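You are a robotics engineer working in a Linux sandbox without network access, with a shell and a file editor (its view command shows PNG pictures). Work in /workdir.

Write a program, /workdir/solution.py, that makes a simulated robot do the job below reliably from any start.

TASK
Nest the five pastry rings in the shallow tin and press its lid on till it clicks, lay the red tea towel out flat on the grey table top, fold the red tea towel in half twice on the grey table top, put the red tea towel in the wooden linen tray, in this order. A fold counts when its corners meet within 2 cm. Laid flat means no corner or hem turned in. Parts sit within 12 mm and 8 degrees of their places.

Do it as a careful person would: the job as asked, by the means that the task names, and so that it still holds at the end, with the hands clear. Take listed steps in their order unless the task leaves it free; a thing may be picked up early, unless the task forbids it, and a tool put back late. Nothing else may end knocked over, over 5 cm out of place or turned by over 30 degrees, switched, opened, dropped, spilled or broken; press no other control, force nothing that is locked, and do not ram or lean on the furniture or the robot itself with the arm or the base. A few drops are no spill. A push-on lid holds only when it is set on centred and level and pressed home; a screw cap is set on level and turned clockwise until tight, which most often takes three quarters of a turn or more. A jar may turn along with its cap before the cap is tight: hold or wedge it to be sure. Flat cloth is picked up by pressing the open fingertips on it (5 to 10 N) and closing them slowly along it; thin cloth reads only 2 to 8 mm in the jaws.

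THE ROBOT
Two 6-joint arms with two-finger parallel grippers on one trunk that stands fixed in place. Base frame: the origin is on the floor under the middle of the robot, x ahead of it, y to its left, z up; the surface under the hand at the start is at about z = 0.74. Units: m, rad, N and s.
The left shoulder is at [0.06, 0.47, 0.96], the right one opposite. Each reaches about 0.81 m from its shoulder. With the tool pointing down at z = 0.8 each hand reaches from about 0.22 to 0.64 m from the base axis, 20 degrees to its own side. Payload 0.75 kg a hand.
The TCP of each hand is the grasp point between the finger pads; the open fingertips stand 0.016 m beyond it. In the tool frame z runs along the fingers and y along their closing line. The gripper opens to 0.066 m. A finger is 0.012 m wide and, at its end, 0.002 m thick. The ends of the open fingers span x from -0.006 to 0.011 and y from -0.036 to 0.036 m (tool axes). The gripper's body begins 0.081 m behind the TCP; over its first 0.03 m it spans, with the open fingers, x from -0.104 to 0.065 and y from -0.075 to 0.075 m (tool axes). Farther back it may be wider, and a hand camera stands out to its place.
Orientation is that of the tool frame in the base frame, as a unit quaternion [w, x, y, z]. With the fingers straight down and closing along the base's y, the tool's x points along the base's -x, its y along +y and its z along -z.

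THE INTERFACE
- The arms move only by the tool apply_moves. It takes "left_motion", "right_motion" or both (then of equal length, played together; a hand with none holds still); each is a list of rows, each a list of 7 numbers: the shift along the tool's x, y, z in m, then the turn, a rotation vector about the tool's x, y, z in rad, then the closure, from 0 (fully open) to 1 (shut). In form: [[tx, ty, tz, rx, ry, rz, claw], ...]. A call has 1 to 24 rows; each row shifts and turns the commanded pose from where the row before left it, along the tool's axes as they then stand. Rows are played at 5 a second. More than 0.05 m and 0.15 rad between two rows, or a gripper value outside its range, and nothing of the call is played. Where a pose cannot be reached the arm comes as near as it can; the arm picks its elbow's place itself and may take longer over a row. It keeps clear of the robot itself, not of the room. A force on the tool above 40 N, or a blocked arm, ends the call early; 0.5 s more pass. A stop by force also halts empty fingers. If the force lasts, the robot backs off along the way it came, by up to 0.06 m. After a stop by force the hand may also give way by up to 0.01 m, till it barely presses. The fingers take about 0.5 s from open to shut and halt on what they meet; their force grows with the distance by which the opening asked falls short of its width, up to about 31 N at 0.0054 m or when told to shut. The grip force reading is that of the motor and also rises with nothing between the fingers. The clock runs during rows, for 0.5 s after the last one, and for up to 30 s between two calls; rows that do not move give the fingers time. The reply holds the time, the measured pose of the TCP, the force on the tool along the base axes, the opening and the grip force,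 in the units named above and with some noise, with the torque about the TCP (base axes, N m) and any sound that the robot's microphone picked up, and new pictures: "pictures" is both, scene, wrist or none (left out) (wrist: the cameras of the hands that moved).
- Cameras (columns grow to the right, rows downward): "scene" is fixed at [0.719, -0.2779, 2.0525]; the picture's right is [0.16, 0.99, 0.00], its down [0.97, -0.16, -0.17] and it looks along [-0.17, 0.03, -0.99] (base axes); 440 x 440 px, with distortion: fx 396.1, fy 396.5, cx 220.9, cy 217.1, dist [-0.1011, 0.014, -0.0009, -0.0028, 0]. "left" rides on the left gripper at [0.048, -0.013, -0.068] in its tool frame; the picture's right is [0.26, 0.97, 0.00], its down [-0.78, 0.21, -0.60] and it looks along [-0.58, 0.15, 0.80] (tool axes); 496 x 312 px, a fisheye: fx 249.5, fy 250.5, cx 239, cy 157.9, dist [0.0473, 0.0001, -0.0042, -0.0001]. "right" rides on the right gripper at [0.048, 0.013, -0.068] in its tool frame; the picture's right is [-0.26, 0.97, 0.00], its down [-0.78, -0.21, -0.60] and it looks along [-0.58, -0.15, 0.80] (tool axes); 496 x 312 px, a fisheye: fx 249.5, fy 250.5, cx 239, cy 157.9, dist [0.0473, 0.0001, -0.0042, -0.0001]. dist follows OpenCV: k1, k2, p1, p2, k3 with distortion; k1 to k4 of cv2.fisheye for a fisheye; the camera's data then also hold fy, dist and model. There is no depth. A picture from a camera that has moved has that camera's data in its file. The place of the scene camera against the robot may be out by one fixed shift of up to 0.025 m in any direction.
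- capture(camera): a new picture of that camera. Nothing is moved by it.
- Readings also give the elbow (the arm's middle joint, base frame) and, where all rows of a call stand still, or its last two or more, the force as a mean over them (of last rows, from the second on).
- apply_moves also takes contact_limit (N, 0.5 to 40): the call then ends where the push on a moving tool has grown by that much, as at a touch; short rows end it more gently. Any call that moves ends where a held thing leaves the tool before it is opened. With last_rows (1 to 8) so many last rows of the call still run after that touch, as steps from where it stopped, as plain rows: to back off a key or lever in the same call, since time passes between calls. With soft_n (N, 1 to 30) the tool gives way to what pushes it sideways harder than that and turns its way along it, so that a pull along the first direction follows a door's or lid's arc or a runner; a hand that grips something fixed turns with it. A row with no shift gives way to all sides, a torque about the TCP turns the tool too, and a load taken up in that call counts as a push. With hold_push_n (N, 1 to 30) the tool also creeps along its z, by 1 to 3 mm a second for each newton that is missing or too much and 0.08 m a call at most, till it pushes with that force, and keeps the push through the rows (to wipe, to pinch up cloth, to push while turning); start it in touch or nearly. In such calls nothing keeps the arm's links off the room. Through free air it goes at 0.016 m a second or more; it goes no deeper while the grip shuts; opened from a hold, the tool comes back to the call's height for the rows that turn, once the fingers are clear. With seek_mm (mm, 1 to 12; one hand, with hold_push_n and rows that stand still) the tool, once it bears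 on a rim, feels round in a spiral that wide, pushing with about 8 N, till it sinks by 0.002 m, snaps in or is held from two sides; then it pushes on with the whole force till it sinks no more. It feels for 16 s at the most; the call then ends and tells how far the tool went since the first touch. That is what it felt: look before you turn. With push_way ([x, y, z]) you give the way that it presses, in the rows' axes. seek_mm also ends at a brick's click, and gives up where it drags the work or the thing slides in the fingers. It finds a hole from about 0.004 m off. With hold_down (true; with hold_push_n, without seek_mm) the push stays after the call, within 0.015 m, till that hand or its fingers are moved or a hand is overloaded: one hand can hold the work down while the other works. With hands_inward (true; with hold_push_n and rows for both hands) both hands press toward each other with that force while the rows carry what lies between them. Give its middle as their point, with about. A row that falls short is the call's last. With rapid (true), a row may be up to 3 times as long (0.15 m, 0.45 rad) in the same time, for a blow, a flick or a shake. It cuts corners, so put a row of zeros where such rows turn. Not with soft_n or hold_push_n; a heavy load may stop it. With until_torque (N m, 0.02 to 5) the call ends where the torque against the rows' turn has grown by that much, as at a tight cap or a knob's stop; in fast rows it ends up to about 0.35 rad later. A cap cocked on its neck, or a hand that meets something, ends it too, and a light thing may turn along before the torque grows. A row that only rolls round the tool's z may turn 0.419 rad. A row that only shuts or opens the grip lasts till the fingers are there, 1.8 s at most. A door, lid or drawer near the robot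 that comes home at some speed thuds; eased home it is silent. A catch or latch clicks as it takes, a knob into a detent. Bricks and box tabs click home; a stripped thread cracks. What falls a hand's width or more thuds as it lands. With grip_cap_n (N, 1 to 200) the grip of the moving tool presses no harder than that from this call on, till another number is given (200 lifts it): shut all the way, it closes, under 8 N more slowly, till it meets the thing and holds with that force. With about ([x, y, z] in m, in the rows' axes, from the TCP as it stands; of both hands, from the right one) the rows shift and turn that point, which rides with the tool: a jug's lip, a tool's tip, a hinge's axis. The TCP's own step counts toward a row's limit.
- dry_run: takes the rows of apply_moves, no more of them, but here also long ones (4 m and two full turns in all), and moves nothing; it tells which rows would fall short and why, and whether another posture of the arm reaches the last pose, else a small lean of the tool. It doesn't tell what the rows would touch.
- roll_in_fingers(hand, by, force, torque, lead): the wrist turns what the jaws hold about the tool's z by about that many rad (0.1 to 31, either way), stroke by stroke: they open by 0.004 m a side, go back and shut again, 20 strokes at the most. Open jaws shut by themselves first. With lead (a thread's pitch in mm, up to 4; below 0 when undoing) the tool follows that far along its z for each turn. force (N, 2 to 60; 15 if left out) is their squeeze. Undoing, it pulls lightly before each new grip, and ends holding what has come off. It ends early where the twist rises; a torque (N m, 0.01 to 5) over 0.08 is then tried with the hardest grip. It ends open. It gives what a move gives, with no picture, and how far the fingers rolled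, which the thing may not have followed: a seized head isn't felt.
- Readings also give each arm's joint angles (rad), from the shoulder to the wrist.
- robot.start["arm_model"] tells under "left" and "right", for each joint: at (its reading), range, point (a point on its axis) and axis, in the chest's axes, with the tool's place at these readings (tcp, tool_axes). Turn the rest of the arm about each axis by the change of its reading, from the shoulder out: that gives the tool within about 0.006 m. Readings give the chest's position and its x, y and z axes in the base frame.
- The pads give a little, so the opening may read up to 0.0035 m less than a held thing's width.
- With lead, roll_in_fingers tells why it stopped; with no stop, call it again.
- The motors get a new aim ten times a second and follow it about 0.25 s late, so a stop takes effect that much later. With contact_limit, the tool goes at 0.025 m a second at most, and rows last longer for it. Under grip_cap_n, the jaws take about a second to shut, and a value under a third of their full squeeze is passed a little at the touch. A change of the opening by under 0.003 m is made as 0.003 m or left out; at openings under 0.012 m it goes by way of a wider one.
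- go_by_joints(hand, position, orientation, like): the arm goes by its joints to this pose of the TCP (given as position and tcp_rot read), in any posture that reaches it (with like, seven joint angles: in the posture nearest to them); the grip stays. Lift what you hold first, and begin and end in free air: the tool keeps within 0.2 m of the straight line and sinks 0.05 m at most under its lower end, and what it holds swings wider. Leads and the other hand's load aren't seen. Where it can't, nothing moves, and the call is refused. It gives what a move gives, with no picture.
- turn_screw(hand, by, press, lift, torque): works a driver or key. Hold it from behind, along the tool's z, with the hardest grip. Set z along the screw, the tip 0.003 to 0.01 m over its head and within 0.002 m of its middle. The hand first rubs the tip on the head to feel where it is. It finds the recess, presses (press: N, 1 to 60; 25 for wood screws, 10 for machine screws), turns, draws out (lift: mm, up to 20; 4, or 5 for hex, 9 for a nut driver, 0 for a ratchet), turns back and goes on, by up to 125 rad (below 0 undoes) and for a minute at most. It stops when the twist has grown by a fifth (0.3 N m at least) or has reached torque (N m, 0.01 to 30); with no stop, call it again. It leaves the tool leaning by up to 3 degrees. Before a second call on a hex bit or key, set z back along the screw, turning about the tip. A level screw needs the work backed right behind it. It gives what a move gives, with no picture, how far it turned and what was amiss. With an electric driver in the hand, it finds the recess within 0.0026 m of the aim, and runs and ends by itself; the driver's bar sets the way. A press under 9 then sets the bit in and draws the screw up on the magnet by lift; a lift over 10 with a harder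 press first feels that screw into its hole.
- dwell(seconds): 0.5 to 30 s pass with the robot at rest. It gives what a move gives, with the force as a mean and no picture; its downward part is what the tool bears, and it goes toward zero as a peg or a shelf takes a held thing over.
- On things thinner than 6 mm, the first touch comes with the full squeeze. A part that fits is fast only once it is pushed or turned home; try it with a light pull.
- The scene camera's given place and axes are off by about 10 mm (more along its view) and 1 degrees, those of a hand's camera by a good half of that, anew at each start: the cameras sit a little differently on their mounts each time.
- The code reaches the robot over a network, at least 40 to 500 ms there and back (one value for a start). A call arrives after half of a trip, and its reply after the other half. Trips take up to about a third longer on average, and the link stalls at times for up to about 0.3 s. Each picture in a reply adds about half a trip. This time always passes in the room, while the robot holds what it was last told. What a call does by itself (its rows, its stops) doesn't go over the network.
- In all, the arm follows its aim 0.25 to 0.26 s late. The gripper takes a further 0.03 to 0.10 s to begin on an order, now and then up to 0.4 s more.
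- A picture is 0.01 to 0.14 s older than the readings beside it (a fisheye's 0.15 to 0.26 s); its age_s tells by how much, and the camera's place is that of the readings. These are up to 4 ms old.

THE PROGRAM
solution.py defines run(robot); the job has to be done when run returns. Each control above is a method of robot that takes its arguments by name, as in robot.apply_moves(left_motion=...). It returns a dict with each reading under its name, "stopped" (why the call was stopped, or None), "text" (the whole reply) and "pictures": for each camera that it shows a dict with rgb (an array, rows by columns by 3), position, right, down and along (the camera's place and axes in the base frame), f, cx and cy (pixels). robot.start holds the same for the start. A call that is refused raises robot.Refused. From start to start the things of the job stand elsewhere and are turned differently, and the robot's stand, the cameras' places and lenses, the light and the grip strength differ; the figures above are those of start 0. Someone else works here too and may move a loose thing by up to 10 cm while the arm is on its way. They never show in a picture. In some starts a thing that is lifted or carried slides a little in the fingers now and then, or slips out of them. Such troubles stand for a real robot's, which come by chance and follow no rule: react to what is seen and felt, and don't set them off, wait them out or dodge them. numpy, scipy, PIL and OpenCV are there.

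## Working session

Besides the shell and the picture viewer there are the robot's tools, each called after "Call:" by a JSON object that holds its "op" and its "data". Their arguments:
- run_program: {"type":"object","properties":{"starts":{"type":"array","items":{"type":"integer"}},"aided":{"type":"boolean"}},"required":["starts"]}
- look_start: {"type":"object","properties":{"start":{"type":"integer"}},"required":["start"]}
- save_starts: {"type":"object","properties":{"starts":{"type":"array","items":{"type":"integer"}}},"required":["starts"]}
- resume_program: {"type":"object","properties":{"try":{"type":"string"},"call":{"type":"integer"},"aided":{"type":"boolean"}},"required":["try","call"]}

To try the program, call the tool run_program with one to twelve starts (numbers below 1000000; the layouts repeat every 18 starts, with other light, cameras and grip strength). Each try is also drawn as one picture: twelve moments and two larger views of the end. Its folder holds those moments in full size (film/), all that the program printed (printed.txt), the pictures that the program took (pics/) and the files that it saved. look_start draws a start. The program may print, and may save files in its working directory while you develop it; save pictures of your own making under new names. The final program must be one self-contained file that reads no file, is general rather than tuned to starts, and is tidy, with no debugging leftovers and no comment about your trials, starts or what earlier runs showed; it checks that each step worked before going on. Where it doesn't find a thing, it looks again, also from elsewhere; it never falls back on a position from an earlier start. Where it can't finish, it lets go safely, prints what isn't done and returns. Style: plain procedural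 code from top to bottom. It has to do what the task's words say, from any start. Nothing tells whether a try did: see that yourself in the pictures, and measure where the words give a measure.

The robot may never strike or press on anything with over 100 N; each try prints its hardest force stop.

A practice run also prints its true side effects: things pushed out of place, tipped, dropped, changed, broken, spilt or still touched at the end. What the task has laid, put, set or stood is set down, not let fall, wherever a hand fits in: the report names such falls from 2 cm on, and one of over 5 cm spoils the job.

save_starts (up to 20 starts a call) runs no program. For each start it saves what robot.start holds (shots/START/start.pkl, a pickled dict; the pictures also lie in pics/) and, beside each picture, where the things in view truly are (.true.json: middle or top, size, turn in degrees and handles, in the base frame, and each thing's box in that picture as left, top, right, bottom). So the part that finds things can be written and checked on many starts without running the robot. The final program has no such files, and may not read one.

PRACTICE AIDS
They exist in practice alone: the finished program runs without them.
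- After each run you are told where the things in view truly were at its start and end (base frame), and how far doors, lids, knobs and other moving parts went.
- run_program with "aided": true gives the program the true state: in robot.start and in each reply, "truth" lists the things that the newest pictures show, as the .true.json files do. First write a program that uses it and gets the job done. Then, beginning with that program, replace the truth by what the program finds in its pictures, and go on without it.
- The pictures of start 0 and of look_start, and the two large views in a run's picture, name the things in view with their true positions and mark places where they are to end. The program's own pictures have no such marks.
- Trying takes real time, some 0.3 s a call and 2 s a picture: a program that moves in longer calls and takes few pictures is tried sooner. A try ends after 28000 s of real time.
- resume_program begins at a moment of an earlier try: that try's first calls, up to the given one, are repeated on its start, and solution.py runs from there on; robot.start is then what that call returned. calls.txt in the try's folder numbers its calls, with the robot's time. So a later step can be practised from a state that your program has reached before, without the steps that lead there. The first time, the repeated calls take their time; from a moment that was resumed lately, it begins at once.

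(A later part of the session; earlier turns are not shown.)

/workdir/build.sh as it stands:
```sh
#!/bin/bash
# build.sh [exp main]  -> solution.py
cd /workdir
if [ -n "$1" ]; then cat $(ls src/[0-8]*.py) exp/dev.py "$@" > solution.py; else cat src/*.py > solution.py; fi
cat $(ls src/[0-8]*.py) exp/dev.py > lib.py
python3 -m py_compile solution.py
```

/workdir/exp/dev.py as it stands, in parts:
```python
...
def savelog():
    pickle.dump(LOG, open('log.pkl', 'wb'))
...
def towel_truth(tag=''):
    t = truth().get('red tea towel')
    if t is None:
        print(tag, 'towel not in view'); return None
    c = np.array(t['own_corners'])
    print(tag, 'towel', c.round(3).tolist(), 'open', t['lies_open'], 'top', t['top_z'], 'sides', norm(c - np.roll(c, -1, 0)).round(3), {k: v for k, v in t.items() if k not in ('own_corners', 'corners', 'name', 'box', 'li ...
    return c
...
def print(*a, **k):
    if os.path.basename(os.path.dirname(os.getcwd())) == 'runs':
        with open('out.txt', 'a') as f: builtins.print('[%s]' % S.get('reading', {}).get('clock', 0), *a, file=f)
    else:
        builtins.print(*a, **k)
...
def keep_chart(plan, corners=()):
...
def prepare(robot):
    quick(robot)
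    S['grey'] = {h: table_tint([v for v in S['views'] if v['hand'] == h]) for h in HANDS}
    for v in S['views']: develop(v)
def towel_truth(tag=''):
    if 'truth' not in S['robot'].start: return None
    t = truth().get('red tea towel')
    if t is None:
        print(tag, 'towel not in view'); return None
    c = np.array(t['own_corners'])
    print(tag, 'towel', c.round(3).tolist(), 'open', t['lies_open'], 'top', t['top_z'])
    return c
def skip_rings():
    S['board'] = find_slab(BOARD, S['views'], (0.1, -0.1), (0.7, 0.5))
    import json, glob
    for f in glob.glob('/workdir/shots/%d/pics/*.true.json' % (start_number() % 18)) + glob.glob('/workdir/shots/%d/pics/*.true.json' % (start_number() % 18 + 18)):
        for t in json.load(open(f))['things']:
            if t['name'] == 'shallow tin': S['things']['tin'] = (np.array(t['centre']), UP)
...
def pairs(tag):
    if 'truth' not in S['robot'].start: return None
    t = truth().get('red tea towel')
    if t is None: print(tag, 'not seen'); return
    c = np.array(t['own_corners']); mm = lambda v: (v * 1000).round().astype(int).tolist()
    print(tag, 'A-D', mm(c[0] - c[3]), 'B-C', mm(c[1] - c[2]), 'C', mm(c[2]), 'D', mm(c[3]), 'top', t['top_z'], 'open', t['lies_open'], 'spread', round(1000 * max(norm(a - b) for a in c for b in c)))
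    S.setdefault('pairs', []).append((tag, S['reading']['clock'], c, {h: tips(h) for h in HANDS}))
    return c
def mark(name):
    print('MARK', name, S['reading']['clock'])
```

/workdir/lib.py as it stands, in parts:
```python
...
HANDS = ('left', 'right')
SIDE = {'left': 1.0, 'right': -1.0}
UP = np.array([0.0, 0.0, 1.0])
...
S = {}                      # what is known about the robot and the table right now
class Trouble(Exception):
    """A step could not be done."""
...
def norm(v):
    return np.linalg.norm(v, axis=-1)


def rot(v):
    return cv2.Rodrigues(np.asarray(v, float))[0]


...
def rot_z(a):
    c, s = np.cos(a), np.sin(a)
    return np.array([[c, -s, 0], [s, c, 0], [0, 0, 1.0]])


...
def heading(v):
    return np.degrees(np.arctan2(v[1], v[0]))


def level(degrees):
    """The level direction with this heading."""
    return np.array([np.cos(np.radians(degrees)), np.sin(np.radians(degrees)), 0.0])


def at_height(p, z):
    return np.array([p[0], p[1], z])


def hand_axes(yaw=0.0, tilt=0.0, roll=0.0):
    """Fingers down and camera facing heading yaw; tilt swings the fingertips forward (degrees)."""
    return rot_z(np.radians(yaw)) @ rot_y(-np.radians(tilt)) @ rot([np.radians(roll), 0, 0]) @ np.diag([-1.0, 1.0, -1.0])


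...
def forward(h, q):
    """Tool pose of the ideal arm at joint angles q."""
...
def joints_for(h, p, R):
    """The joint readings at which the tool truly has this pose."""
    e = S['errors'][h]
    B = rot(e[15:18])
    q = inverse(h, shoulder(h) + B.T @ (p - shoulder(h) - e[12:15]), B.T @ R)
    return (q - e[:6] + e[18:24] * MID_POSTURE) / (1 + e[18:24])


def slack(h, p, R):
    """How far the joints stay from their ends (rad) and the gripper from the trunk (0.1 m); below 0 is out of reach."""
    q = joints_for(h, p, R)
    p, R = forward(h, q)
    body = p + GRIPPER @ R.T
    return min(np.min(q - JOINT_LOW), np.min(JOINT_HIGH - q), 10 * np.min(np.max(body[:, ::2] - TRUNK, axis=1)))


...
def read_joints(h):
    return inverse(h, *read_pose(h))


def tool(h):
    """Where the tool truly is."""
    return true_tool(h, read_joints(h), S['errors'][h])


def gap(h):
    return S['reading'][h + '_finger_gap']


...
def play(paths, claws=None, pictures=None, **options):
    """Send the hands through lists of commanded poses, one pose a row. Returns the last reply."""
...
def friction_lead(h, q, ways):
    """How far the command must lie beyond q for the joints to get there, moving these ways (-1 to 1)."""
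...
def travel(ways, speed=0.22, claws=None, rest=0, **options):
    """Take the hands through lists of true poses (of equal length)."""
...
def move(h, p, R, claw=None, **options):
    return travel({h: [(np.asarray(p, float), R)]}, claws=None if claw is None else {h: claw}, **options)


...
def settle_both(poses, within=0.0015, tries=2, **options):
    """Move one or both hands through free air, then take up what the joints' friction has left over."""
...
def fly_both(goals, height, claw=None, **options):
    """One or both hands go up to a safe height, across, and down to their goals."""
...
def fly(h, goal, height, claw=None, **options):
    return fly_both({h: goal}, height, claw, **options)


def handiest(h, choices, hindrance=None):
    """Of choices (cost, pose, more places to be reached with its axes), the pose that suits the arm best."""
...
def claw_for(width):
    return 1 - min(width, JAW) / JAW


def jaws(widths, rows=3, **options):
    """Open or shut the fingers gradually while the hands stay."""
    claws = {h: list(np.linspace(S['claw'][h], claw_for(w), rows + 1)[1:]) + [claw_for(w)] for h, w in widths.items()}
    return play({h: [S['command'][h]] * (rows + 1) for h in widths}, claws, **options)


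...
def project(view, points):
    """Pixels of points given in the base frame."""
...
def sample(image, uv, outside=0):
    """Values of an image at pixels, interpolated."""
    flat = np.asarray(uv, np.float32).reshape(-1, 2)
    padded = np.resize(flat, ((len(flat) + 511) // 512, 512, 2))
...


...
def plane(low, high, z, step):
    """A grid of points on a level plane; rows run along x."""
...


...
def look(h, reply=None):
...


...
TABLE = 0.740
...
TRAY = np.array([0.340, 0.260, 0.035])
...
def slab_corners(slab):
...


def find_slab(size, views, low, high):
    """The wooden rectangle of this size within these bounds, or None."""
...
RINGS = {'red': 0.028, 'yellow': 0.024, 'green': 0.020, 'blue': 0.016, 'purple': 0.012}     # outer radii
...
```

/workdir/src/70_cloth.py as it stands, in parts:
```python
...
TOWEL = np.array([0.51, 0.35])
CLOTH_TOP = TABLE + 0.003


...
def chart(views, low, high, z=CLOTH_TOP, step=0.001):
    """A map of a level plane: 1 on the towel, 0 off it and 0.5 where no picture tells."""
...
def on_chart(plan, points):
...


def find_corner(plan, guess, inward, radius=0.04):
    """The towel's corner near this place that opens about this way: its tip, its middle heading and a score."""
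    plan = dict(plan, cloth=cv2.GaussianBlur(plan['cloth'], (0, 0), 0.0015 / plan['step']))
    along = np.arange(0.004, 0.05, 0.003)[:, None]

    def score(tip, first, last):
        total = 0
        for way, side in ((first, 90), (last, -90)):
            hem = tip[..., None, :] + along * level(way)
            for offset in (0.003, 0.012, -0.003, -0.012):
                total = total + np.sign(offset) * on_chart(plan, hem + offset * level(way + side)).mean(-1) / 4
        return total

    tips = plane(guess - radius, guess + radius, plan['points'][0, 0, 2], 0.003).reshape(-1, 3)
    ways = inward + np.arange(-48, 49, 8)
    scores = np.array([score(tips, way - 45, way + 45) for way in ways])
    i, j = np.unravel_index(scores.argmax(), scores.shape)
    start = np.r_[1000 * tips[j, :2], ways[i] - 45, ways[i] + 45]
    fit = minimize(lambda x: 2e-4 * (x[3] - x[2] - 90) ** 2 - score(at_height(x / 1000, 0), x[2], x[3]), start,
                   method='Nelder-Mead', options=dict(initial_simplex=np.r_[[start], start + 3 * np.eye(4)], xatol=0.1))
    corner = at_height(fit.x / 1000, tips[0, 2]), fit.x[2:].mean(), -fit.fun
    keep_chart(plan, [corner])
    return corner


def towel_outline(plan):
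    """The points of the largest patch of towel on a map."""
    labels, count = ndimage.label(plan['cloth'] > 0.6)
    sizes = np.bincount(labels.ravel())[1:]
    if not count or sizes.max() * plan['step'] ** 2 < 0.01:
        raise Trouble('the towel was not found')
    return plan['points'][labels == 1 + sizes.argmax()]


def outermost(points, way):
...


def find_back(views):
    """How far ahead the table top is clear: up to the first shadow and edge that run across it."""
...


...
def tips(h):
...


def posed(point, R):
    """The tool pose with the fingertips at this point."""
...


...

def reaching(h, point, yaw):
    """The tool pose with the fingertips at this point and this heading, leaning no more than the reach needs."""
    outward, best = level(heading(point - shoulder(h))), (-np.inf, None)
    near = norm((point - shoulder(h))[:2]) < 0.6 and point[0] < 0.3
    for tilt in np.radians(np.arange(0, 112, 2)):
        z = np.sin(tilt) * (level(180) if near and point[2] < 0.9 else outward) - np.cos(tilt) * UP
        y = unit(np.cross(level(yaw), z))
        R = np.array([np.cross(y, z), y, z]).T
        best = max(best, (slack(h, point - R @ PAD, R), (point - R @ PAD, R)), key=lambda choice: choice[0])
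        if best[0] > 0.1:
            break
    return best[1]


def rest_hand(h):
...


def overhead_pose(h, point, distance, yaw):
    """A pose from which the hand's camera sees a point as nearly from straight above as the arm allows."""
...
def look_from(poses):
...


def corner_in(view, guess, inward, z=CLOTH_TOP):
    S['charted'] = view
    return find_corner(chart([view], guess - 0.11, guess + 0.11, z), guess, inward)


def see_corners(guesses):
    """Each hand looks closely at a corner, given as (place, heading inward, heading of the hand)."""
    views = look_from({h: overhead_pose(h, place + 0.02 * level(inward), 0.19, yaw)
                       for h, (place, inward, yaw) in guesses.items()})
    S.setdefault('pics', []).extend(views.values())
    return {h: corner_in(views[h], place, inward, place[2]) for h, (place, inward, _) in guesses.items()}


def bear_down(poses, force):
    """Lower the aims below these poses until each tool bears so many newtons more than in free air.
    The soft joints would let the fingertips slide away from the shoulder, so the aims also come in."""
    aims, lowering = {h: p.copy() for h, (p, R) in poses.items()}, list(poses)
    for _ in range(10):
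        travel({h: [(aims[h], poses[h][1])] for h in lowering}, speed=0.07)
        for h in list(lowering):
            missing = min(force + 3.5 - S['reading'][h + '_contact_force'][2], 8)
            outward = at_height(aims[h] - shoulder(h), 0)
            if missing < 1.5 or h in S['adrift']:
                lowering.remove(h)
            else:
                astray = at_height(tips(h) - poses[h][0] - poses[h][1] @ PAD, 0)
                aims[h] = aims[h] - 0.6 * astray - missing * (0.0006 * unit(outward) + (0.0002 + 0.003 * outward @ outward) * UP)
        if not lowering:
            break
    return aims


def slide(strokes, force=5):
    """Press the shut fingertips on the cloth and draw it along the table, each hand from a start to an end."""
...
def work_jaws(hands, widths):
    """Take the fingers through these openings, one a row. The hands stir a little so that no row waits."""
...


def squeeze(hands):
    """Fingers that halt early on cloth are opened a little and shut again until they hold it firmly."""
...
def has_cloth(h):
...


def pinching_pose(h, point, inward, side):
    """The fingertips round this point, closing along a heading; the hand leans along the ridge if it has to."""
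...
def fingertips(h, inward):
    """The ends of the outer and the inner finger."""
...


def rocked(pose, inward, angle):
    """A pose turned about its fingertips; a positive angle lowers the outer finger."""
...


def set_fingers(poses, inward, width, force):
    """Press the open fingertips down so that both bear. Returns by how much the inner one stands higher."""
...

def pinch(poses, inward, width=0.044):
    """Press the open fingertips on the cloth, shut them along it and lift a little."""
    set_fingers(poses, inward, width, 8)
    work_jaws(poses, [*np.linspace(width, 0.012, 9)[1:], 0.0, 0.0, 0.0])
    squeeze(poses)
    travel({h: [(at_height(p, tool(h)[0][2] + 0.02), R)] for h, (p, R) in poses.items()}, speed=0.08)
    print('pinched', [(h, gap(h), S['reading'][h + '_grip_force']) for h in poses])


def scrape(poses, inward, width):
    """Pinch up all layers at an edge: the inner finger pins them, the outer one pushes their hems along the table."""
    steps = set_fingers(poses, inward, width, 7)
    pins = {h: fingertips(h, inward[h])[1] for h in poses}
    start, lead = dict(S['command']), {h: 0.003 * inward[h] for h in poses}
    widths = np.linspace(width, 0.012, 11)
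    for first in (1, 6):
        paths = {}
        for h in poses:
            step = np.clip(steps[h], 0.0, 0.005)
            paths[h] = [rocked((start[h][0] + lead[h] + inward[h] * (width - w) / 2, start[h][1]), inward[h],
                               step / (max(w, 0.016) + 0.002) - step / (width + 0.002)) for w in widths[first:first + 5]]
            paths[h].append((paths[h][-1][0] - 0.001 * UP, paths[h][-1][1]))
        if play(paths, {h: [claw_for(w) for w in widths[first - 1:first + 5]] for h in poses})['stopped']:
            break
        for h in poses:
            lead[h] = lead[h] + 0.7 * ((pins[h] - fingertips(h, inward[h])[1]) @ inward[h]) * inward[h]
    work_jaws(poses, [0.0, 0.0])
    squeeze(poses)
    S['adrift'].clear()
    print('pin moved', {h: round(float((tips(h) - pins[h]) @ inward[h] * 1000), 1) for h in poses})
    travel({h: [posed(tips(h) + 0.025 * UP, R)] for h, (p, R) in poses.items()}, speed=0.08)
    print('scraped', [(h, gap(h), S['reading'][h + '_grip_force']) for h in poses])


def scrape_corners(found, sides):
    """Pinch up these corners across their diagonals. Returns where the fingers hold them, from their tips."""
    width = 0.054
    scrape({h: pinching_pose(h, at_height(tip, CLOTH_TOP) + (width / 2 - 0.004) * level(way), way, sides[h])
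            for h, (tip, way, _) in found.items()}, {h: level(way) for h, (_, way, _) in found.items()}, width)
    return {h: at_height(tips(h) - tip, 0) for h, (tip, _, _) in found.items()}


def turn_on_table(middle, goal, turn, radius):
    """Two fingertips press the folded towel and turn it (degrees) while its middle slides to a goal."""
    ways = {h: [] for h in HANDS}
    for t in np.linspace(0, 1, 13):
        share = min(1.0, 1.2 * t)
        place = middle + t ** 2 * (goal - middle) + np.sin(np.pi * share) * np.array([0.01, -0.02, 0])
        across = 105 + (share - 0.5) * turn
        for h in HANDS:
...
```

```bash
cd /workdir; mkdir -p src_ctx16 && cp src/*.py src_ctx16/ && python3 - <<'EOF'
import re
s=open('src/70_cloth.py').read()
a=s.index('def towel_outline')
s=s[:a]+'''def match_print(view, guess, inward, z, choices, radius, pin=None):
    """The corner whose checks fit the picture best: its misfit, its tip, its middle heading and its first stripes.
    choices: for both hems, anticlockwise, whether the first stripe along the other one is red (0) or white (0.5).
    With a pin, only the top layer just within that point counts, and the corner is where it would lie flat."""
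    step, size = 0.001, 0.06 if pin is None else 0.1
    points = plane(guess - radius - size, guess + radius + size + step / 2, z, step)
    pixels = project(view, points)
    weight = (sample(view['free'], pixels) > 0.99).astype(np.float32)
    if pin is not None:
        away = (points - pin)[..., :2]
        weight *= (away @ level(inward)[:2] > 0.004) * np.exp(-0.5 * (norm(away) / 0.03) ** 2)
    red = np.clip(sample(view['tint'][..., 0] + 0.6 * view['tint'][..., 1], pixels) / 0.5, 0, 1.4)
    patch = plane((-size, -size), (size + step / 2,) * 2, 0, step)
    best = (np.inf,)
    for way in inward + np.arange(-12, 13, 3):
        u, v = (patch @ level(way + side) for side in (-45, 45))
        window = (np.minimum(u, v) > -0.015) & (np.maximum(u, 0) + np.maximum(v, 0) < size) if pin is None else np.minimum(u, v) > 0.002
        window = (window & (norm(patch) < size)).astype(np.float32)
        for stripes in choices:
            a, b = ((w / CHECK + first) % 1 < 0.5 for w, first in zip((u, v), stripes))
            model = cv2.GaussianBlur(((0.2 + 0.8 * (a | b) + 0.4 * (a & b)) * (np.minimum(u, v) > 0)).astype(np.float32), (0, 0), 1)
            misfit = sum(cv2.matchTemplate(weight * image, window * kernel, cv2.TM_CCORR) for image, kernel in
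                         ((red ** 2 - 0.15, 1), (red, -2 * model), (1, model ** 2)))
            misfit = 0.15 + misfit / (window.sum() if pin is None else max(weight.sum(), 1))
            i, j = np.unravel_index(misfit.argmin(), misfit.shape)
            if misfit[i, j] < best[0]:
                best = (misfit[i, j], points[i + len(patch) // 2, j + len(patch) // 2], way, stripes)
    misfit, tip, way, stripes = best
    if pin is not None:
        tip = at_height(pin + rot_z(np.radians(inward - way)) @ (tip - pin), z)
    return misfit, tip, way, stripes


'''+s[a:]
s=s.replace("CLOTH_TOP = TABLE + 0.003\n","CHECK = 0.039               # one red and one white stripe of its print\nCLOTH_TOP = TABLE + 0.003\n")
s=s.replace('''    corner = at_height(fit.x / 1000, tips[0, 2]), fit.x[2:].mean(), -fit.fun
    keep_chart(plan, [corner])
    return corner
''','''    keep_chart(plan, [(at_height(fit.x / 1000, tips[0, 2]), fit.x[2:].mean(), -fit.fun)])  # dev
    return at_height(fit.x / 1000, tips[0, 2]), fit.x[2:].mean(), -fit.fun
''')
s=s.replace('''def reaching(h, point, yaw):
    """The tool pose with the fingertips at this point and this heading, leaning no more than the reach needs."""''','''def reaching(h, point, yaw, room=0.1):
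    """The tool pose with the fingertips at this point and this heading, leaning no more than the joints' room needs."""''')
s=s.replace("if best[0] > 0.1:\n            break\n    return best[1]","if best[0] > room:\n            break\n    return best[1]")
s=s.replace("    S['charted'] = view\n","    S['charted'] = view  # dev\n")
a=s.index('def see_corners'); b=s.index('def bear_down')
s=s[:a]+'''def see_corners(guesses):
    """Each hand looks closely at a corner, given as (place, heading inward, heading of the hand)."""
    S['close up'] = look_from({h: overhead_pose(h, place + 0.02 * level(inward), 0.19, yaw)
                               for h, (place, inward, yaw) in guesses.items()})
    keep(S.get('tag'), S['close up'].values())  # dev
    return {h: corner_in(S['close up'][h], place, inward, place[2]) for h, (place, inward, _) in guesses.items()}


'''+s[b:]
s=re.sub(r"    print\('steps'.*\n","",s)
a=s.index('def pinch(poses')
s=s[:a]+'''def scrape(poses, inward, width):
    """Pinch up all layers at an edge: the inner finger pins them, the outer one pushes their hems along the table.
    Returns whether every hand holds cloth."""
    steps = set_fingers(poses, inward, width, 7)
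    pins = {h: fingertips(h, inward[h])[1] for h in poses}
    start, lead = dict(S['command']), {h: 0.003 * inward[h] for h in poses}
    widths = np.linspace(width, 0.012, 11)
    for first in (1, 6):
        paths = {}
        for h in poses:
            step = np.clip(steps[h], 0.0, 0.005)
            paths[h] = [rocked((start[h][0] + lead[h] + inward[h] * (width - w) / 2, start[h][1]), inward[h],
                               step / (max(w, 0.016) + 0.002) - step / (width + 0.002)) for w in widths[first:first + 5]]
            paths[h].append((paths[h][-1][0] - 0.001 * UP, paths[h][-1][1]))
        if play(paths, {h: [claw_for(w) for w in widths[first - 1:first + 5]] for h in poses})['stopped']:
            return False
        for h in poses:
            lead[h] = lead[h] + 0.7 * ((pins[h] - fingertips(h, inward[h])[1]) @ inward[h]) * inward[h]
    work_jaws(poses, [0.0, 0.0])
    squeeze(poses)
    S['adrift'].clear()
    travel({h: [posed(tips(h) + 0.025 * UP, R)] for h, (p, R) in poses.items()}, speed=0.08)
    print('scraped', mm(list(steps.values())), [(h, gap(h), S['reading'][h + '_grip_force']) for h in poses])  # dev
    return all(has_cloth(h) for h in poses)


def grip_corners(guesses, facing):
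    """Both hands pinch up a near corner across its diagonal. Returns the corners as they lay."""
    width = 0.054
    for _ in range(6):
        found = see_corners(guesses)
        print('corners', S.get('tag'), seen(found)); pairs(S.get('tag'))  # dev
        guesses = {h: (at_height(tip, guesses[h][0][2]), *guesses[h][1:]) for h, (tip, _, _) in found.items()}
        too_near = {h: tip + 0.05 * level(way) for h, (tip, way, _) in found.items() if tip[0] < 0.232}
        if too_near:
            slide({h: (start, start + [0.255 - found[h][0][0], 0, 0]) for h, start in too_near.items()})
        elif scrape({h: pinching_pose(h, at_height(tip, CLOTH_TOP) + (width / 2 - 0.004) * level(way), way, facing[h] + 45 * SIDE[h])
                     for h, (tip, way, _) in found.items()}, {h: level(way) for h, (_, way, _) in found.items()}, width):
            S['facing'] = facing
            return {h: tip for h, (tip, _, _) in found.items()}
        else:
            release()
    raise Trouble('a corner of the towel could not be pinched up')


def turn_on_table(middle, goal, turn, radius):
    """Two fingertips press the folded towel and turn it (degrees) while its middle slides to a goal."""
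    def pose(h, t):
        across = 105 + (t - 0.5) * turn
        place = at_height(middle + [1 - (1 - t) ** 2, t ** 3, 0] * (goal - middle), CLOTH_TOP)
        return reaching(h, place + SIDE[h] * (radius + min(0.002, 0.01 * t)) * level(across), across - 100 + 20 * SIDE[h])

    fly_both({h: (pose(h, 0)[0] + 0.04 * UP, pose(h, 0)[1]) for h in HANDS}, 0.81, claw=1)
    stages = np.linspace(0, 1, int(abs(turn) / 35) + 2)
    for first, last in zip(stages, stages[1:]):
        ways = {h: [pose(h, t) for t in np.linspace(first, last, 5)] for h in HANDS}
        aims = bear_down({h: way[0] for h, way in ways.items()}, 6)
        travel({h: [(p + aims[h] - way[0][0], R) for p, R in way[1:]] for h, way in ways.items()}, speed=0.08)
    travel({h: [(tool(h)[0] + 0.04 * UP, tool(h)[1])] for h in HANDS})


def holding_poses(marks, half, room):
    """Poses of both hands that hold an edge, for marks (x, y, z and the heading across the edge) of its middle."""
    return {h: [reaching(h, np.array(middle) + half * level(ahead + 90 * SIDE[h]), ahead + S['facing'][h], room)
                for *middle, ahead in marks] for h in HANDS}


def check_hold():
    if not all(has_cloth(h) for h in HANDS):
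        raise Trouble('the towel slipped out of the fingers')


def carry(marks, half, room=0.1, **options):
    """Take the edge that both hands hold through these marks, the hands ending twice half apart."""
    across = tips('left') - tips('right')
    marks = np.array([[*(tips('left') + tips('right')) / 2, heading(across) - 90], *marks])
    dense = np.concatenate([np.linspace(a, b, int(max(norm(b[:3] - a[:3]) / 0.04, abs(b[3] - a[3]) / 15)) + 2)[1:]
                            for a, b in zip(marks, marks[1:])])
    travel(holding_poses(dense, half, room), **{'speed': 0.2, **options})
    check_hold()


def sweep(marks, half, room):
    """Take the held edge through these marks quickly, one a row."""
    paths = {}
    for h, poses in holding_poses(marks, half, room).items():
        q = [read_joints(h)] + [joints_for(h, *pose) for pose in poses]
        paths[h] = [forward(h, b + friction_lead(h, b, (b - a) / 0.01)) for a, b in zip(q, q[1:])]
    play(paths, rapid=True)


def release(hands=HANDS):
    jaws({h: 0.05 for h in hands}, rows=3)
    travel({h: [(tool(h)[0] + 0.08 * UP, tool(h)[1])] for h in hands}, speed=0.12)
'''
open('src/70_cloth.py','w').write(s)
EOF
cat > src/80_towel.py <<'EOF'


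# ---------------------------------------------------------------- spreading the towel

HALF_GRIP = 0.146           # half the distance of the hands that hold a short edge by its corners
TAIL = 0.046                # how far from its tip a corner is pinched


def table_views(places, distance=0.33):
    return [look_from({'right': overhead_pose('right', at_height(place, TABLE), distance, yaw)})['right']
            for *place, yaw in places]


def find_tray():
    for shift in (0.0, 0.06):
        views = table_views([(0.42, -0.58, 0), (0.52 - shift, -0.42 - shift, 10), (0.33 + shift, -0.36 - shift, 10)])
        tray = find_slab(TRAY, views, (0.1, -0.9), (0.8, -0.05))
        if tray:
            print('tray', tray[:2])  # dev
            return tray
    raise Trouble('the linen tray was not found')


def draw_tray(tray, distance):
    """Draw the tray so far to the left (or, below 0, to the right) with the fingertips inside its leading wall."""
    middle, yaw, _ = tray
    way = level(yaw + 90) * np.sign(level(yaw + 90)[1] * distance)
    start = at_height(middle + (TRAY[1] / 2 - 0.025) * way, TABLE + 0.017)
    end = start + 0.017 * way + [0, distance, 0]
    first, last = (reaching('right', point, 0) for point in (start, end))
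    fly('right', first, 0.84, claw=1)
    travel({'right': [reaching('right', start + 0.017 * way, 0), last]}, speed=0.06)
    travel({'right': [(last[0] - 0.008 * way, last[1]), (last[0] - 0.008 * way + 0.07 * UP, last[1])]}, speed=0.1)


def clear_lane():
    """Choose where the towel is to lie, beside the board, and draw the tray out of the way."""
    left = min(*slab_corners(S['board'])[:, 1], S['things']['tin'][0][1] - 0.036, 0.11)
    S['lane'] = left - 0.03 - TOWEL[1] / 2
    S['tray home'] = S['tray'] = find_tray()
    for _ in range(3):
        overlap = slab_corners(S['tray'])[:, 1].max() - (S['lane'] - TOWEL[1] / 2 - 0.045)
        if overlap < 0:
            return
        draw_tray(S['tray'], -overlap - 0.014)
        S['tray'] = find_tray()
    raise Trouble('the tray would not move aside')


def survey_lane():
    y = S['lane']
    views = table_views([(0.32, y + 0.08, 10), (0.62, y + 0.1, 30), (0.64, y - 0.1, 10), (0.36, y - 0.08, 0)], 0.3)
    S['charted'] = views  # dev
    return views, chart(views, (0.16, y - 0.3), (0.84, y + 0.26), step=0.002)


def draw_out_corners(corners):
    """Draw the two near corners of the crumpled towel apart so that they lie flat."""
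    for h in ('right', 'left'):
        tip, inward, _ = see_corners({h: (corners[h], -45 * SIDE[h], 0)})[h]
        corners[h] = np.array([0.248, S['lane'] + 0.16 * SIDE[h], CLOTH_TOP])
        slide({h: (tip + 0.022 * level(inward), corners[h] + 0.022 * level(inward))})
        if h == 'right':
            move(h, *overhead_pose(h, corners[h], 0.19, 0))


def swing_out(near):
    """Swing the hanging towel away from the robot, and draw it back until it lies flat with its near edge here."""
    y, far, room = S['lane'], near + 0.40, 0.5
    while slack('left', *reaching('left', np.array([far, y + HALF_GRIP, TABLE + 0.49]), 45, room)) < 0.14:
        far -= 0.005
    carry([(0.32, y, TABLE + 0.15, 0)], HALF_GRIP)
    carry([(far - 0.28, y, TABLE + 0.51, 0)], HALF_GRIP, room, rest=8)
    stroke = [(0.19, 0.51), (0.095, 0.505), (0.008, 0.495), (0.0, 0.49), (0.003, 0.47), (0.02, 0.41), (0.06, 0.34), (0.11, 0.28)]
    sweep([(far - back, y, TABLE + z, 0) for back, z in stroke], HALF_GRIP, room)
    towel_truth('swung far %.3f' % far)  # dev
    carry([(near + 0.13, y, TABLE + 0.13, 0), (near + 0.045, y, TABLE + 0.05, 0), (near + 0.03, y, TABLE + 0.03, 0),
           (near + 0.04, y, TABLE + 0.02, 0)], HALF_GRIP, speed=0.12)
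    release()


def smooth_near_corners(near):
    """Stroke the near corners outward to take out what the pinch has left."""
    found = see_corners({h: (np.array([near, S['lane'] + 0.165 * SIDE[h], CLOTH_TOP]), -45 * SIDE[h], 0) for h in HANDS})
    spare = np.clip(TOWEL[1] - norm(found['left'][0] - found['right'][0]), 0, 0.04)
    towel_truth('spare %.3f' % spare)  # dev
    if spare > 0.008:
        starts = {h: tip + 0.025 * level(way) for h, (tip, way, _) in found.items()}
        slide({h: (start, start + [0, (spare / 2 + 0.006) * SIDE[h], 0]) for h, start in starts.items()}, force=4)


def measure_flat(plan):
    """The four corners of the towel, from the near left one round, and whether it lies flat between them."""
    outline = towel_outline(plan)
    found = [find_corner(plan, outermost(outline, way + 180), way, 0.03) for way in (-45, 45, 135, -135)]
    corners = np.array([tip for tip, _, _ in found])
    sides = norm(corners - np.roll(corners, -1, axis=0))
    filled = [on_chart(plan, tip + np.array([[0.011], [0.015]]) * level(way)).min() for tip, way, _ in found]
    area = len(outline) * plan['step'] ** 2 / TOWEL.prod()
    print('flat?', corners[:, :2].round(3).tolist(), 'sides', sides.round(3), 'filled', np.round(filled, 2), 'area %.2f' % area, 'scores', np.round([f[2] for f in found], 2))  # dev
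    return corners, bool(np.all(sides > TOWEL[[1, 0, 1, 0]] - 0.025) and min(filled) > 0.4 and area > 0.94)


def spread_towel():
    """Lay the towel out flat. Returns its corners."""
    S['tag'] = 'flatten'  # dev
    views, plan = survey_lane()
    near = np.clip(find_back(views) - TOWEL[0] - 0.035, 0.225, 0.25)
    for _ in range(3):
        outline = towel_outline(plan)
        corners = {h: outermost(outline, 135 * SIDE[h]) for h in HANDS}
        if norm(corners['left'] - corners['right']) < 0.28:
            draw_out_corners(corners)
        grip_corners({h: (corners[h], -45 * SIDE[h], 0) for h in HANDS}, {'left': 45, 'right': -45})
        swing_out(near)
        smooth_near_corners(near)
        rest_hand('left')
        _, plan = survey_lane()
        towel_truth('flat near %.3f' % near)  # dev
        corners, flat = measure_flat(plan)
        if flat:
            return corners
    raise Trouble('the towel would not lie flat')
EOF
cat > src/85_fold.py <<'EOF'


# ---------------------------------------------------------------- folding the towel and putting it away

def laying_pose(h, point, ahead, share=1.0):
    """The pose of a hand that has taken its corner this share of the way over. The hand turns as the corner does,
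    and ends leaning so that its outer finger rises as it opens."""
    lean = rot(np.radians(10 * share) * np.cross(level(ahead + 45 * SIDE[h]), UP))
    return handiest(h, [(tilt / 20 + (90 - twist) / 8,
                         posed(point, lean @ hand_axes(ahead + S['facing'][h] + twist * SIDE[h] * share, tilt)), [])
                        for tilt in range(0, 50, 5) for twist in (90, 80, 70)])


def stripes_at(h, hems):
    """The first stripes of a far corner in the order of match_print, from those at its end and at its side."""
    return [hems if h == 'left' else hems[::-1]]


def take_over(length, lower):
    """Draw the held edge in and take it over the far one. lower: the first stripes of the far corners that have any.
    Returns the heading of the fold and the far corners."""
    across = at_height(tips('left') - tips('right'), 0)
    ahead, half = heading(across) - 90, norm(across) / 2 + 0.002
    way, middle = level(ahead), (tips('left') + tips('right')) / 2
    rise = 0.625 * length - 0.054
    back = middle - (min(tips(h)[0] for h in HANDS) - 0.215) * way
    carry([(*((middle + back) / 2)[:2], TABLE + rise / 2, ahead), (*back[:2], TABLE + rise, ahead),
           (*back[:2], TABLE + 0.77 * rise, ahead)], half, speed=0.15)
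    pairs('drawn in'); mark('drawn in')  # dev
    reach = 0.64 * length
    starts = {h: tips(h) for h in HANDS}
    poses = {h: [laying_pose(h, at_height(starts[h] + share * (reach - 0.033) * way, TABLE + z), ahead, share)
                 for share, z in ((0.25, 0.72 * rise), (0.5, 0.59 * rise), (0.78, 0.09))] for h in HANDS}
    reply = travel(poses, speed=0.12, rest=2, pictures='wrist')
    check_hold()
    guesses = {h: at_height(starts[h] + reach * way + 0.032 * level(ahead + 90 * SIDE[h]), CLOTH_TOP) for h in HANDS}
    keep('half over ' + S['tag'], [look(h, reply) for h in HANDS])  # dev
    found = {h: match_print(look(h, reply), guesses[h], ahead - 135 * SIDE[h], CLOTH_TOP, stripes_at(h, hems), 0.04)
             for h, hems in lower.items()}
    print('far corners', {h: (round(float(f[0]), 3), mm(f[1]), mm(f[1] - guesses[h]), round(f[2])) for h, f in found.items()}); pairs('half over')  # dev
    return ahead, {h: found[h][1] if h in found else guesses[h] + found['right'][1] - guesses['right'] for h in HANDS}


def set_down(ahead, corners, upper, lower, height):
    """Set the held corners on the far ones, and shift them until the checks of both layers agree."""
    inward = {h: ahead - 135 * SIDE[h] for h in HANDS}
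    aims = {h: at_height(corners[h] + TAIL * level(inward[h]) - 0.003 * level(ahead), TABLE + height) for h in HANDS}
    travel({h: [laying_pose(h, aims[h] - 0.012 * level(ahead) + 0.04 * UP, ahead, 0.95)] for h in HANDS}, speed=0.12)
    for attempt in range(4):
        settle_both({h: laying_pose(h, aims[h] + 0.009 * UP, ahead) for h in HANDS}, within=0.002, speed=0.06)
        bear_down({h: laying_pose(h, aims[h], ahead) for h in HANDS}, 3)
        check_hold()
        misses = {}
        for h in upper:
            view, pin = look(h), tips(h)
            below = match_print(view, corners[h], inward[h], pin[2] - 0.004, stripes_at(h, lower[h]), 0.008)
            above = match_print(view, pin - TAIL * level(inward[h]), inward[h], pin[2], stripes_at(h, upper[h]), 0.018, pin)
            misses[h] = at_height(below[1] - above[1], 0)
            keep('down %s %d' % (S['tag'], attempt), [dict(view, below=below, above=above, pin=pin)])  # dev
            print('down', h, 'z', mm(pin[2] - TABLE), 'off', mm(pin - aims[h])[:2], 'below %.3f' % below[0], mm(below[1] - corners[h])[:2], 'above %.3f' % above[0], mm(above[1] - pin)[:2], round(above[2] - inward[h]), 'miss', mm(misses[h])[:2])  # dev
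        misses.setdefault('left', misses['right'])
        pairs('down'); mark('down')  # dev
        if max(norm(miss) for miss in misses.values()) < 0.003 or attempt == 3:
            break
        travel({h: [(tool(h)[0] + 0.009 * UP, tool(h)[1])] for h in HANDS}, speed=0.06)
        aims = {h: at_height(tips(h) + misses[h], aims[h][2]) for h in HANDS}


def unroll(ahead):
    """Open with the inner fingers pinning the cloth, then comb the curled corners out with them and pat them flat."""
    width, out = 0.036, {h: level(ahead + 45 * SIDE[h]) for h in HANDS}
    pins = {h: tool(h) for h in HANDS}
    across = {h: R[:, 1] * np.sign(R[:, 1] @ out[h]) for h, (p, R) in pins.items()}
    widths = np.linspace(0, width, 6)[1:]
    play({h: [(S['command'][h][0] + w / 2 * across[h], S['command'][h][1]) for w in widths] for h in HANDS},
         {h: [claw_for(w) for w in (*widths[1:], width)] for h in HANDS})
    pairs('opened'); snap('opened ' + S['tag'], *HANDS)  # dev
    pins = {h: (p + width / 2 * across[h], R) for h, (p, R) in pins.items()}
    settle_both({h: (p + 0.007 * UP, R) for h, (p, R) in pins.items()}, within=0.002, speed=0.06)
    travel({h: [(p + 0.007 * UP + 0.033 * out[h], R)] for h, (p, R) in pins.items()}, speed=0.05)
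    pairs('combed'); snap('combed ' + S['tag'], *HANDS)  # dev
    bear_down({h: (p + 0.033 * out[h], R) for h, (p, R) in pins.items()}, 4)
    pairs('patted')  # dev
    travel({h: [(tool(h)[0] + 0.06 * UP, tool(h)[1])] for h in HANDS})


def first_fold(corners):
    """Take the near edge of the flat towel over to the far one."""
    S['tag'] = 'fold 1'  # dev
    near = grip_corners({h: (corners[k], -45 * SIDE[h], 0) for k, h in enumerate(HANDS)}, {'left': -135, 'right': 135})
    end, side = match_print(S['close up']['right'], near['right'], 45, CLOTH_TOP, [(0, 0), (0, 0.5), (0.5, 0), (0.5, 0.5)], 0.01)[3]
    S['stripes'] = end, side
    print('stripes', end, side); pairs('scraped 1'); mark('scraped 1')  # dev
    upper = {'left': (end, 0.5 - side), 'right': (end, side)}
    lower = {'left': (0.5 - end, 0.5 - side), 'right': (0.5 - end, side)}
    ahead, far = take_over(TOWEL[0], lower)
    set_down(ahead, far, upper, lower, 0.005)
    unroll(ahead)
    pairs('FOLD1'); mark('fold 1'); S['tag'] = 'after 1'  # dev
    see_corners({h: (far[h], ahead - 135 * SIDE[h], 0) for h in HANDS})  # dev
    return (far['left'] + far['right']) / 2 - TOWEL[0] / 4 * level(ahead), ahead


def find_folded(guess, ahead):
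    """The middle of the folded towel, the heading of its edges that lies nearest to ahead, and its size."""
    rest_hand('left')
    views = table_views([(guess[0] + 0.05, guess[1] + 0.03, 20), (guess[0] - 0.05, guess[1] - 0.03, 0)], 0.33)
    keep('folded', views)  # dev
    outline = towel_outline(chart(views, guess - 0.26, guess + 0.26, TABLE + 0.008, 0.002))
    (x, y), size, angle = cv2.minAreaRect((1000 * outline[:, :2]).astype(np.float32))
    quarter = round((ahead - angle) / 90)
    size = np.array(size)[::-1 if quarter % 2 else 1] / 1000
    print('folded', round(x), round(y), size, angle + 90 * quarter)  # dev
    return np.array([x / 1000, y / 1000, CLOTH_TOP]), angle + 90 * quarter, size


def turn_folded(middle, ahead, goal, way, radius):
    """Turn the folded towel on the table until it has its middle at the goal and its heading ahead has become way."""
    for _ in range(3):
        turn_on_table(middle, goal, way - ahead, radius)
        middle, found, size = find_folded(goal, way)
        ahead = found if size[0] < size[1] else found + 90 * np.sign(ahead - way)
        pairs('turned')  # dev
        if abs(ahead - way) < 12 and norm(middle - goal) < 0.035:
            return middle, ahead, size
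    raise Trouble('the folded towel could not be turned')


def second_fold(middle, ahead):
    """Turn the doubled towel so that its right edge is near, and take that over to the far one."""
    S['tag'] = 'fold 2'  # dev
    middle, across, size = turn_folded(middle, ahead, np.array([0.44, S['lane'] + 0.045, CLOTH_TOP]), -82, 0.105)
    mark('turned')  # dev
    ahead = across + 90
    grip_corners({h: (middle - size[1] / 2 * level(ahead) - SIDE[h] * size[0] / 2 * level(across) + 0.005 * UP * (h == 'left'),
                      ahead - 45 * SIDE[h], -30) for h in HANDS}, {'left': -135, 'right': -45})
    pairs('scraped 2'); mark('scraped 2')  # dev
    side, end = S['stripes']
    upper, lower = {'right': (end, 0.5 - side)}, {'right': (0.5 - end, side)}
    ahead, far = take_over(TOWEL[1], lower)
    set_down(ahead, far, upper, lower, 0.008)
    unroll(ahead)
    stack('FOLD2'); mark('fold 2'); S['tag'] = 'after 2'  # dev
    see_corners({'right': (far['right'], ahead + 135, 0)})  # dev
    return (far['left'] + far['right']) / 2 - TOWEL[1] / 4 * level(ahead), ahead


def put_away(middle, ahead):
    """Turn the towel's spine to the tray, draw the tray back, and lift the towel into it by the spine."""
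    h, width, lift = 'right', 0.058, 0.1
    yaw = (S['tray home'][1] + 90) % 180 - 90
    middle, inward, size = turn_folded(middle, ahead, np.array([0.41, S['lane'] + 0.05, CLOTH_TOP]), yaw + 90, 0.095)
    stack('spun'); mark('spun')  # dev
    for _ in range(3):
        astray = S['tray home'][0][1] - S['tray'][0][1]
        if abs(astray) < 0.015:
            break
        draw_tray(S['tray'], astray)
        S['tray'] = find_tray()
    for _ in range(3):
        middle, inward, size = find_folded(middle, inward)
        if scrape({h: pinching_pose(h, middle - (size[0] / 2 + 0.004 - width / 2) * level(inward), inward, -90)},
                  {h: level(inward)}, width):
            break
        release([h])
    else:
        raise Trouble('the folded towel could not be pinched up')
    stack('gripped'); mark('gripped')  # dev
    yaw = (S['tray'][1] + 90) % 180 - 90
    start, end = tips(h), S['tray'][0] - 0.052 * level(yaw + 90)
    travel({h: [reaching(h, at_height(start + t * (end - start), TABLE + z), yaw)
                for t, z in ((0.06, lift), (0.45, lift), (0.82, 0.9 * lift), (0.95, 0.045), (1.0, 0.022))]}, speed=0.1)
    work_jaws([h], [0.05] * 4)
    travel({h: [(tool(h)[0] + 0.08 * UP, tool(h)[1])]}, speed=0.1)
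    stack('TRAY'); mark('in tray')  # dev
    keep('tray', table_views([(*S['tray'][0][:2], 0)], 0.3))  # dev
EOF
cat >> exp/dev.py <<'EOF'
import traceback
mm = lambda v: (np.asarray(v) * 1000).round().astype(int).tolist()
def keep(tag, views):
    for v in views: S.setdefault('pics', []).append(dict(v, clock=S['reading']['clock'], tag=tag))
def snap(tag, *hands): keep(tag, [look(h) for h in hands])
def stack(tag):
    c = pairs(tag)
    if c is not None: print('STACK', tag, 'A,B,C from D', mm(c - c[3])[:3], 'spread', round(1000 * max(norm(a - b) for a in c for b in c)), 'xy', round(1000 * max(norm((a - b)[:2]) for a in c for b in c)))
    return c
def seen(found): return {h: (f[0].round(4).tolist(), round(f[1]), round(float(f[2]), 2)) for h, f in found.items()}
def save(name='state'):
    slim = lambda v: {k: v[k] for k in v if k not in ('tint', 'shade', 'free', 'with held', *RINGS)}
    pickle.dump({k: ([slim(x) for x in v] if k in ('views', 'pics', 'over') else v) for k, v in S.items() if k not in ('robot', 'charted', 'close up')}, open(name + '.pkl', 'wb'))
    print('saved', name, 'at call', S.get('n'), 'clock', S['reading']['clock'])
EOF
cat > exp/e74.py <<'EOF'
def run(robot):
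    prepare(robot); S['limit'] = 400; S['pics'] = []
    try:
        skip_rings(); rest_hand('left'); clear_lane()
        corners = spread_towel(); mark('flat')
        second_fold(*first_fold(corners))
        print('DONE')
    except Exception:
        print('Error', traceback.format_exc()[-500:])
    save(); savelog()
EOF
./build.sh exp/e74.py
```

```text
(no output)
```

```bash
cd /workdir && wc -l src/*.py exp/dev.py exp/e74.py && cat exp/e74.py && cat build.sh
```

```text
   163 src/10_base.py
   185 src/20_motion.py
   113 src/30_camera.py
   141 src/40_calib.py
    67 src/45_table.py
   232 src/50_round.py
   472 src/60_nest.py
   371 src/70_cloth.py
   123 src/80_towel.py
   176 src/85_fold.py
   132 exp/dev.py
    10 exp/e74.py
  2185 total
def run(robot):
    prepare(robot); S['limit'] = 400; S['pics'] = []
    try:
        skip_rings(); rest_hand('left'); clear_lane()
        corners = spread_towel(); mark('flat')
        second_fold(*first_fold(corners))
        print('DONE')
    except Exception:
        print('Error', traceback.format_exc()[-500:])
    save(); savelog()
#!/bin/bash
# build.sh [exp main]  -> solution.py
cd /workdir
if [ -n "$1" ]; then cat $(ls src/[0-8]*.py) exp/dev.py "$@" > solution.py; else cat src/*.py > solution.py; fi
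cat $(ls src/[0-8]*.py) exp/dev.py > lib.py
python3 -m py_compile solution.py
```

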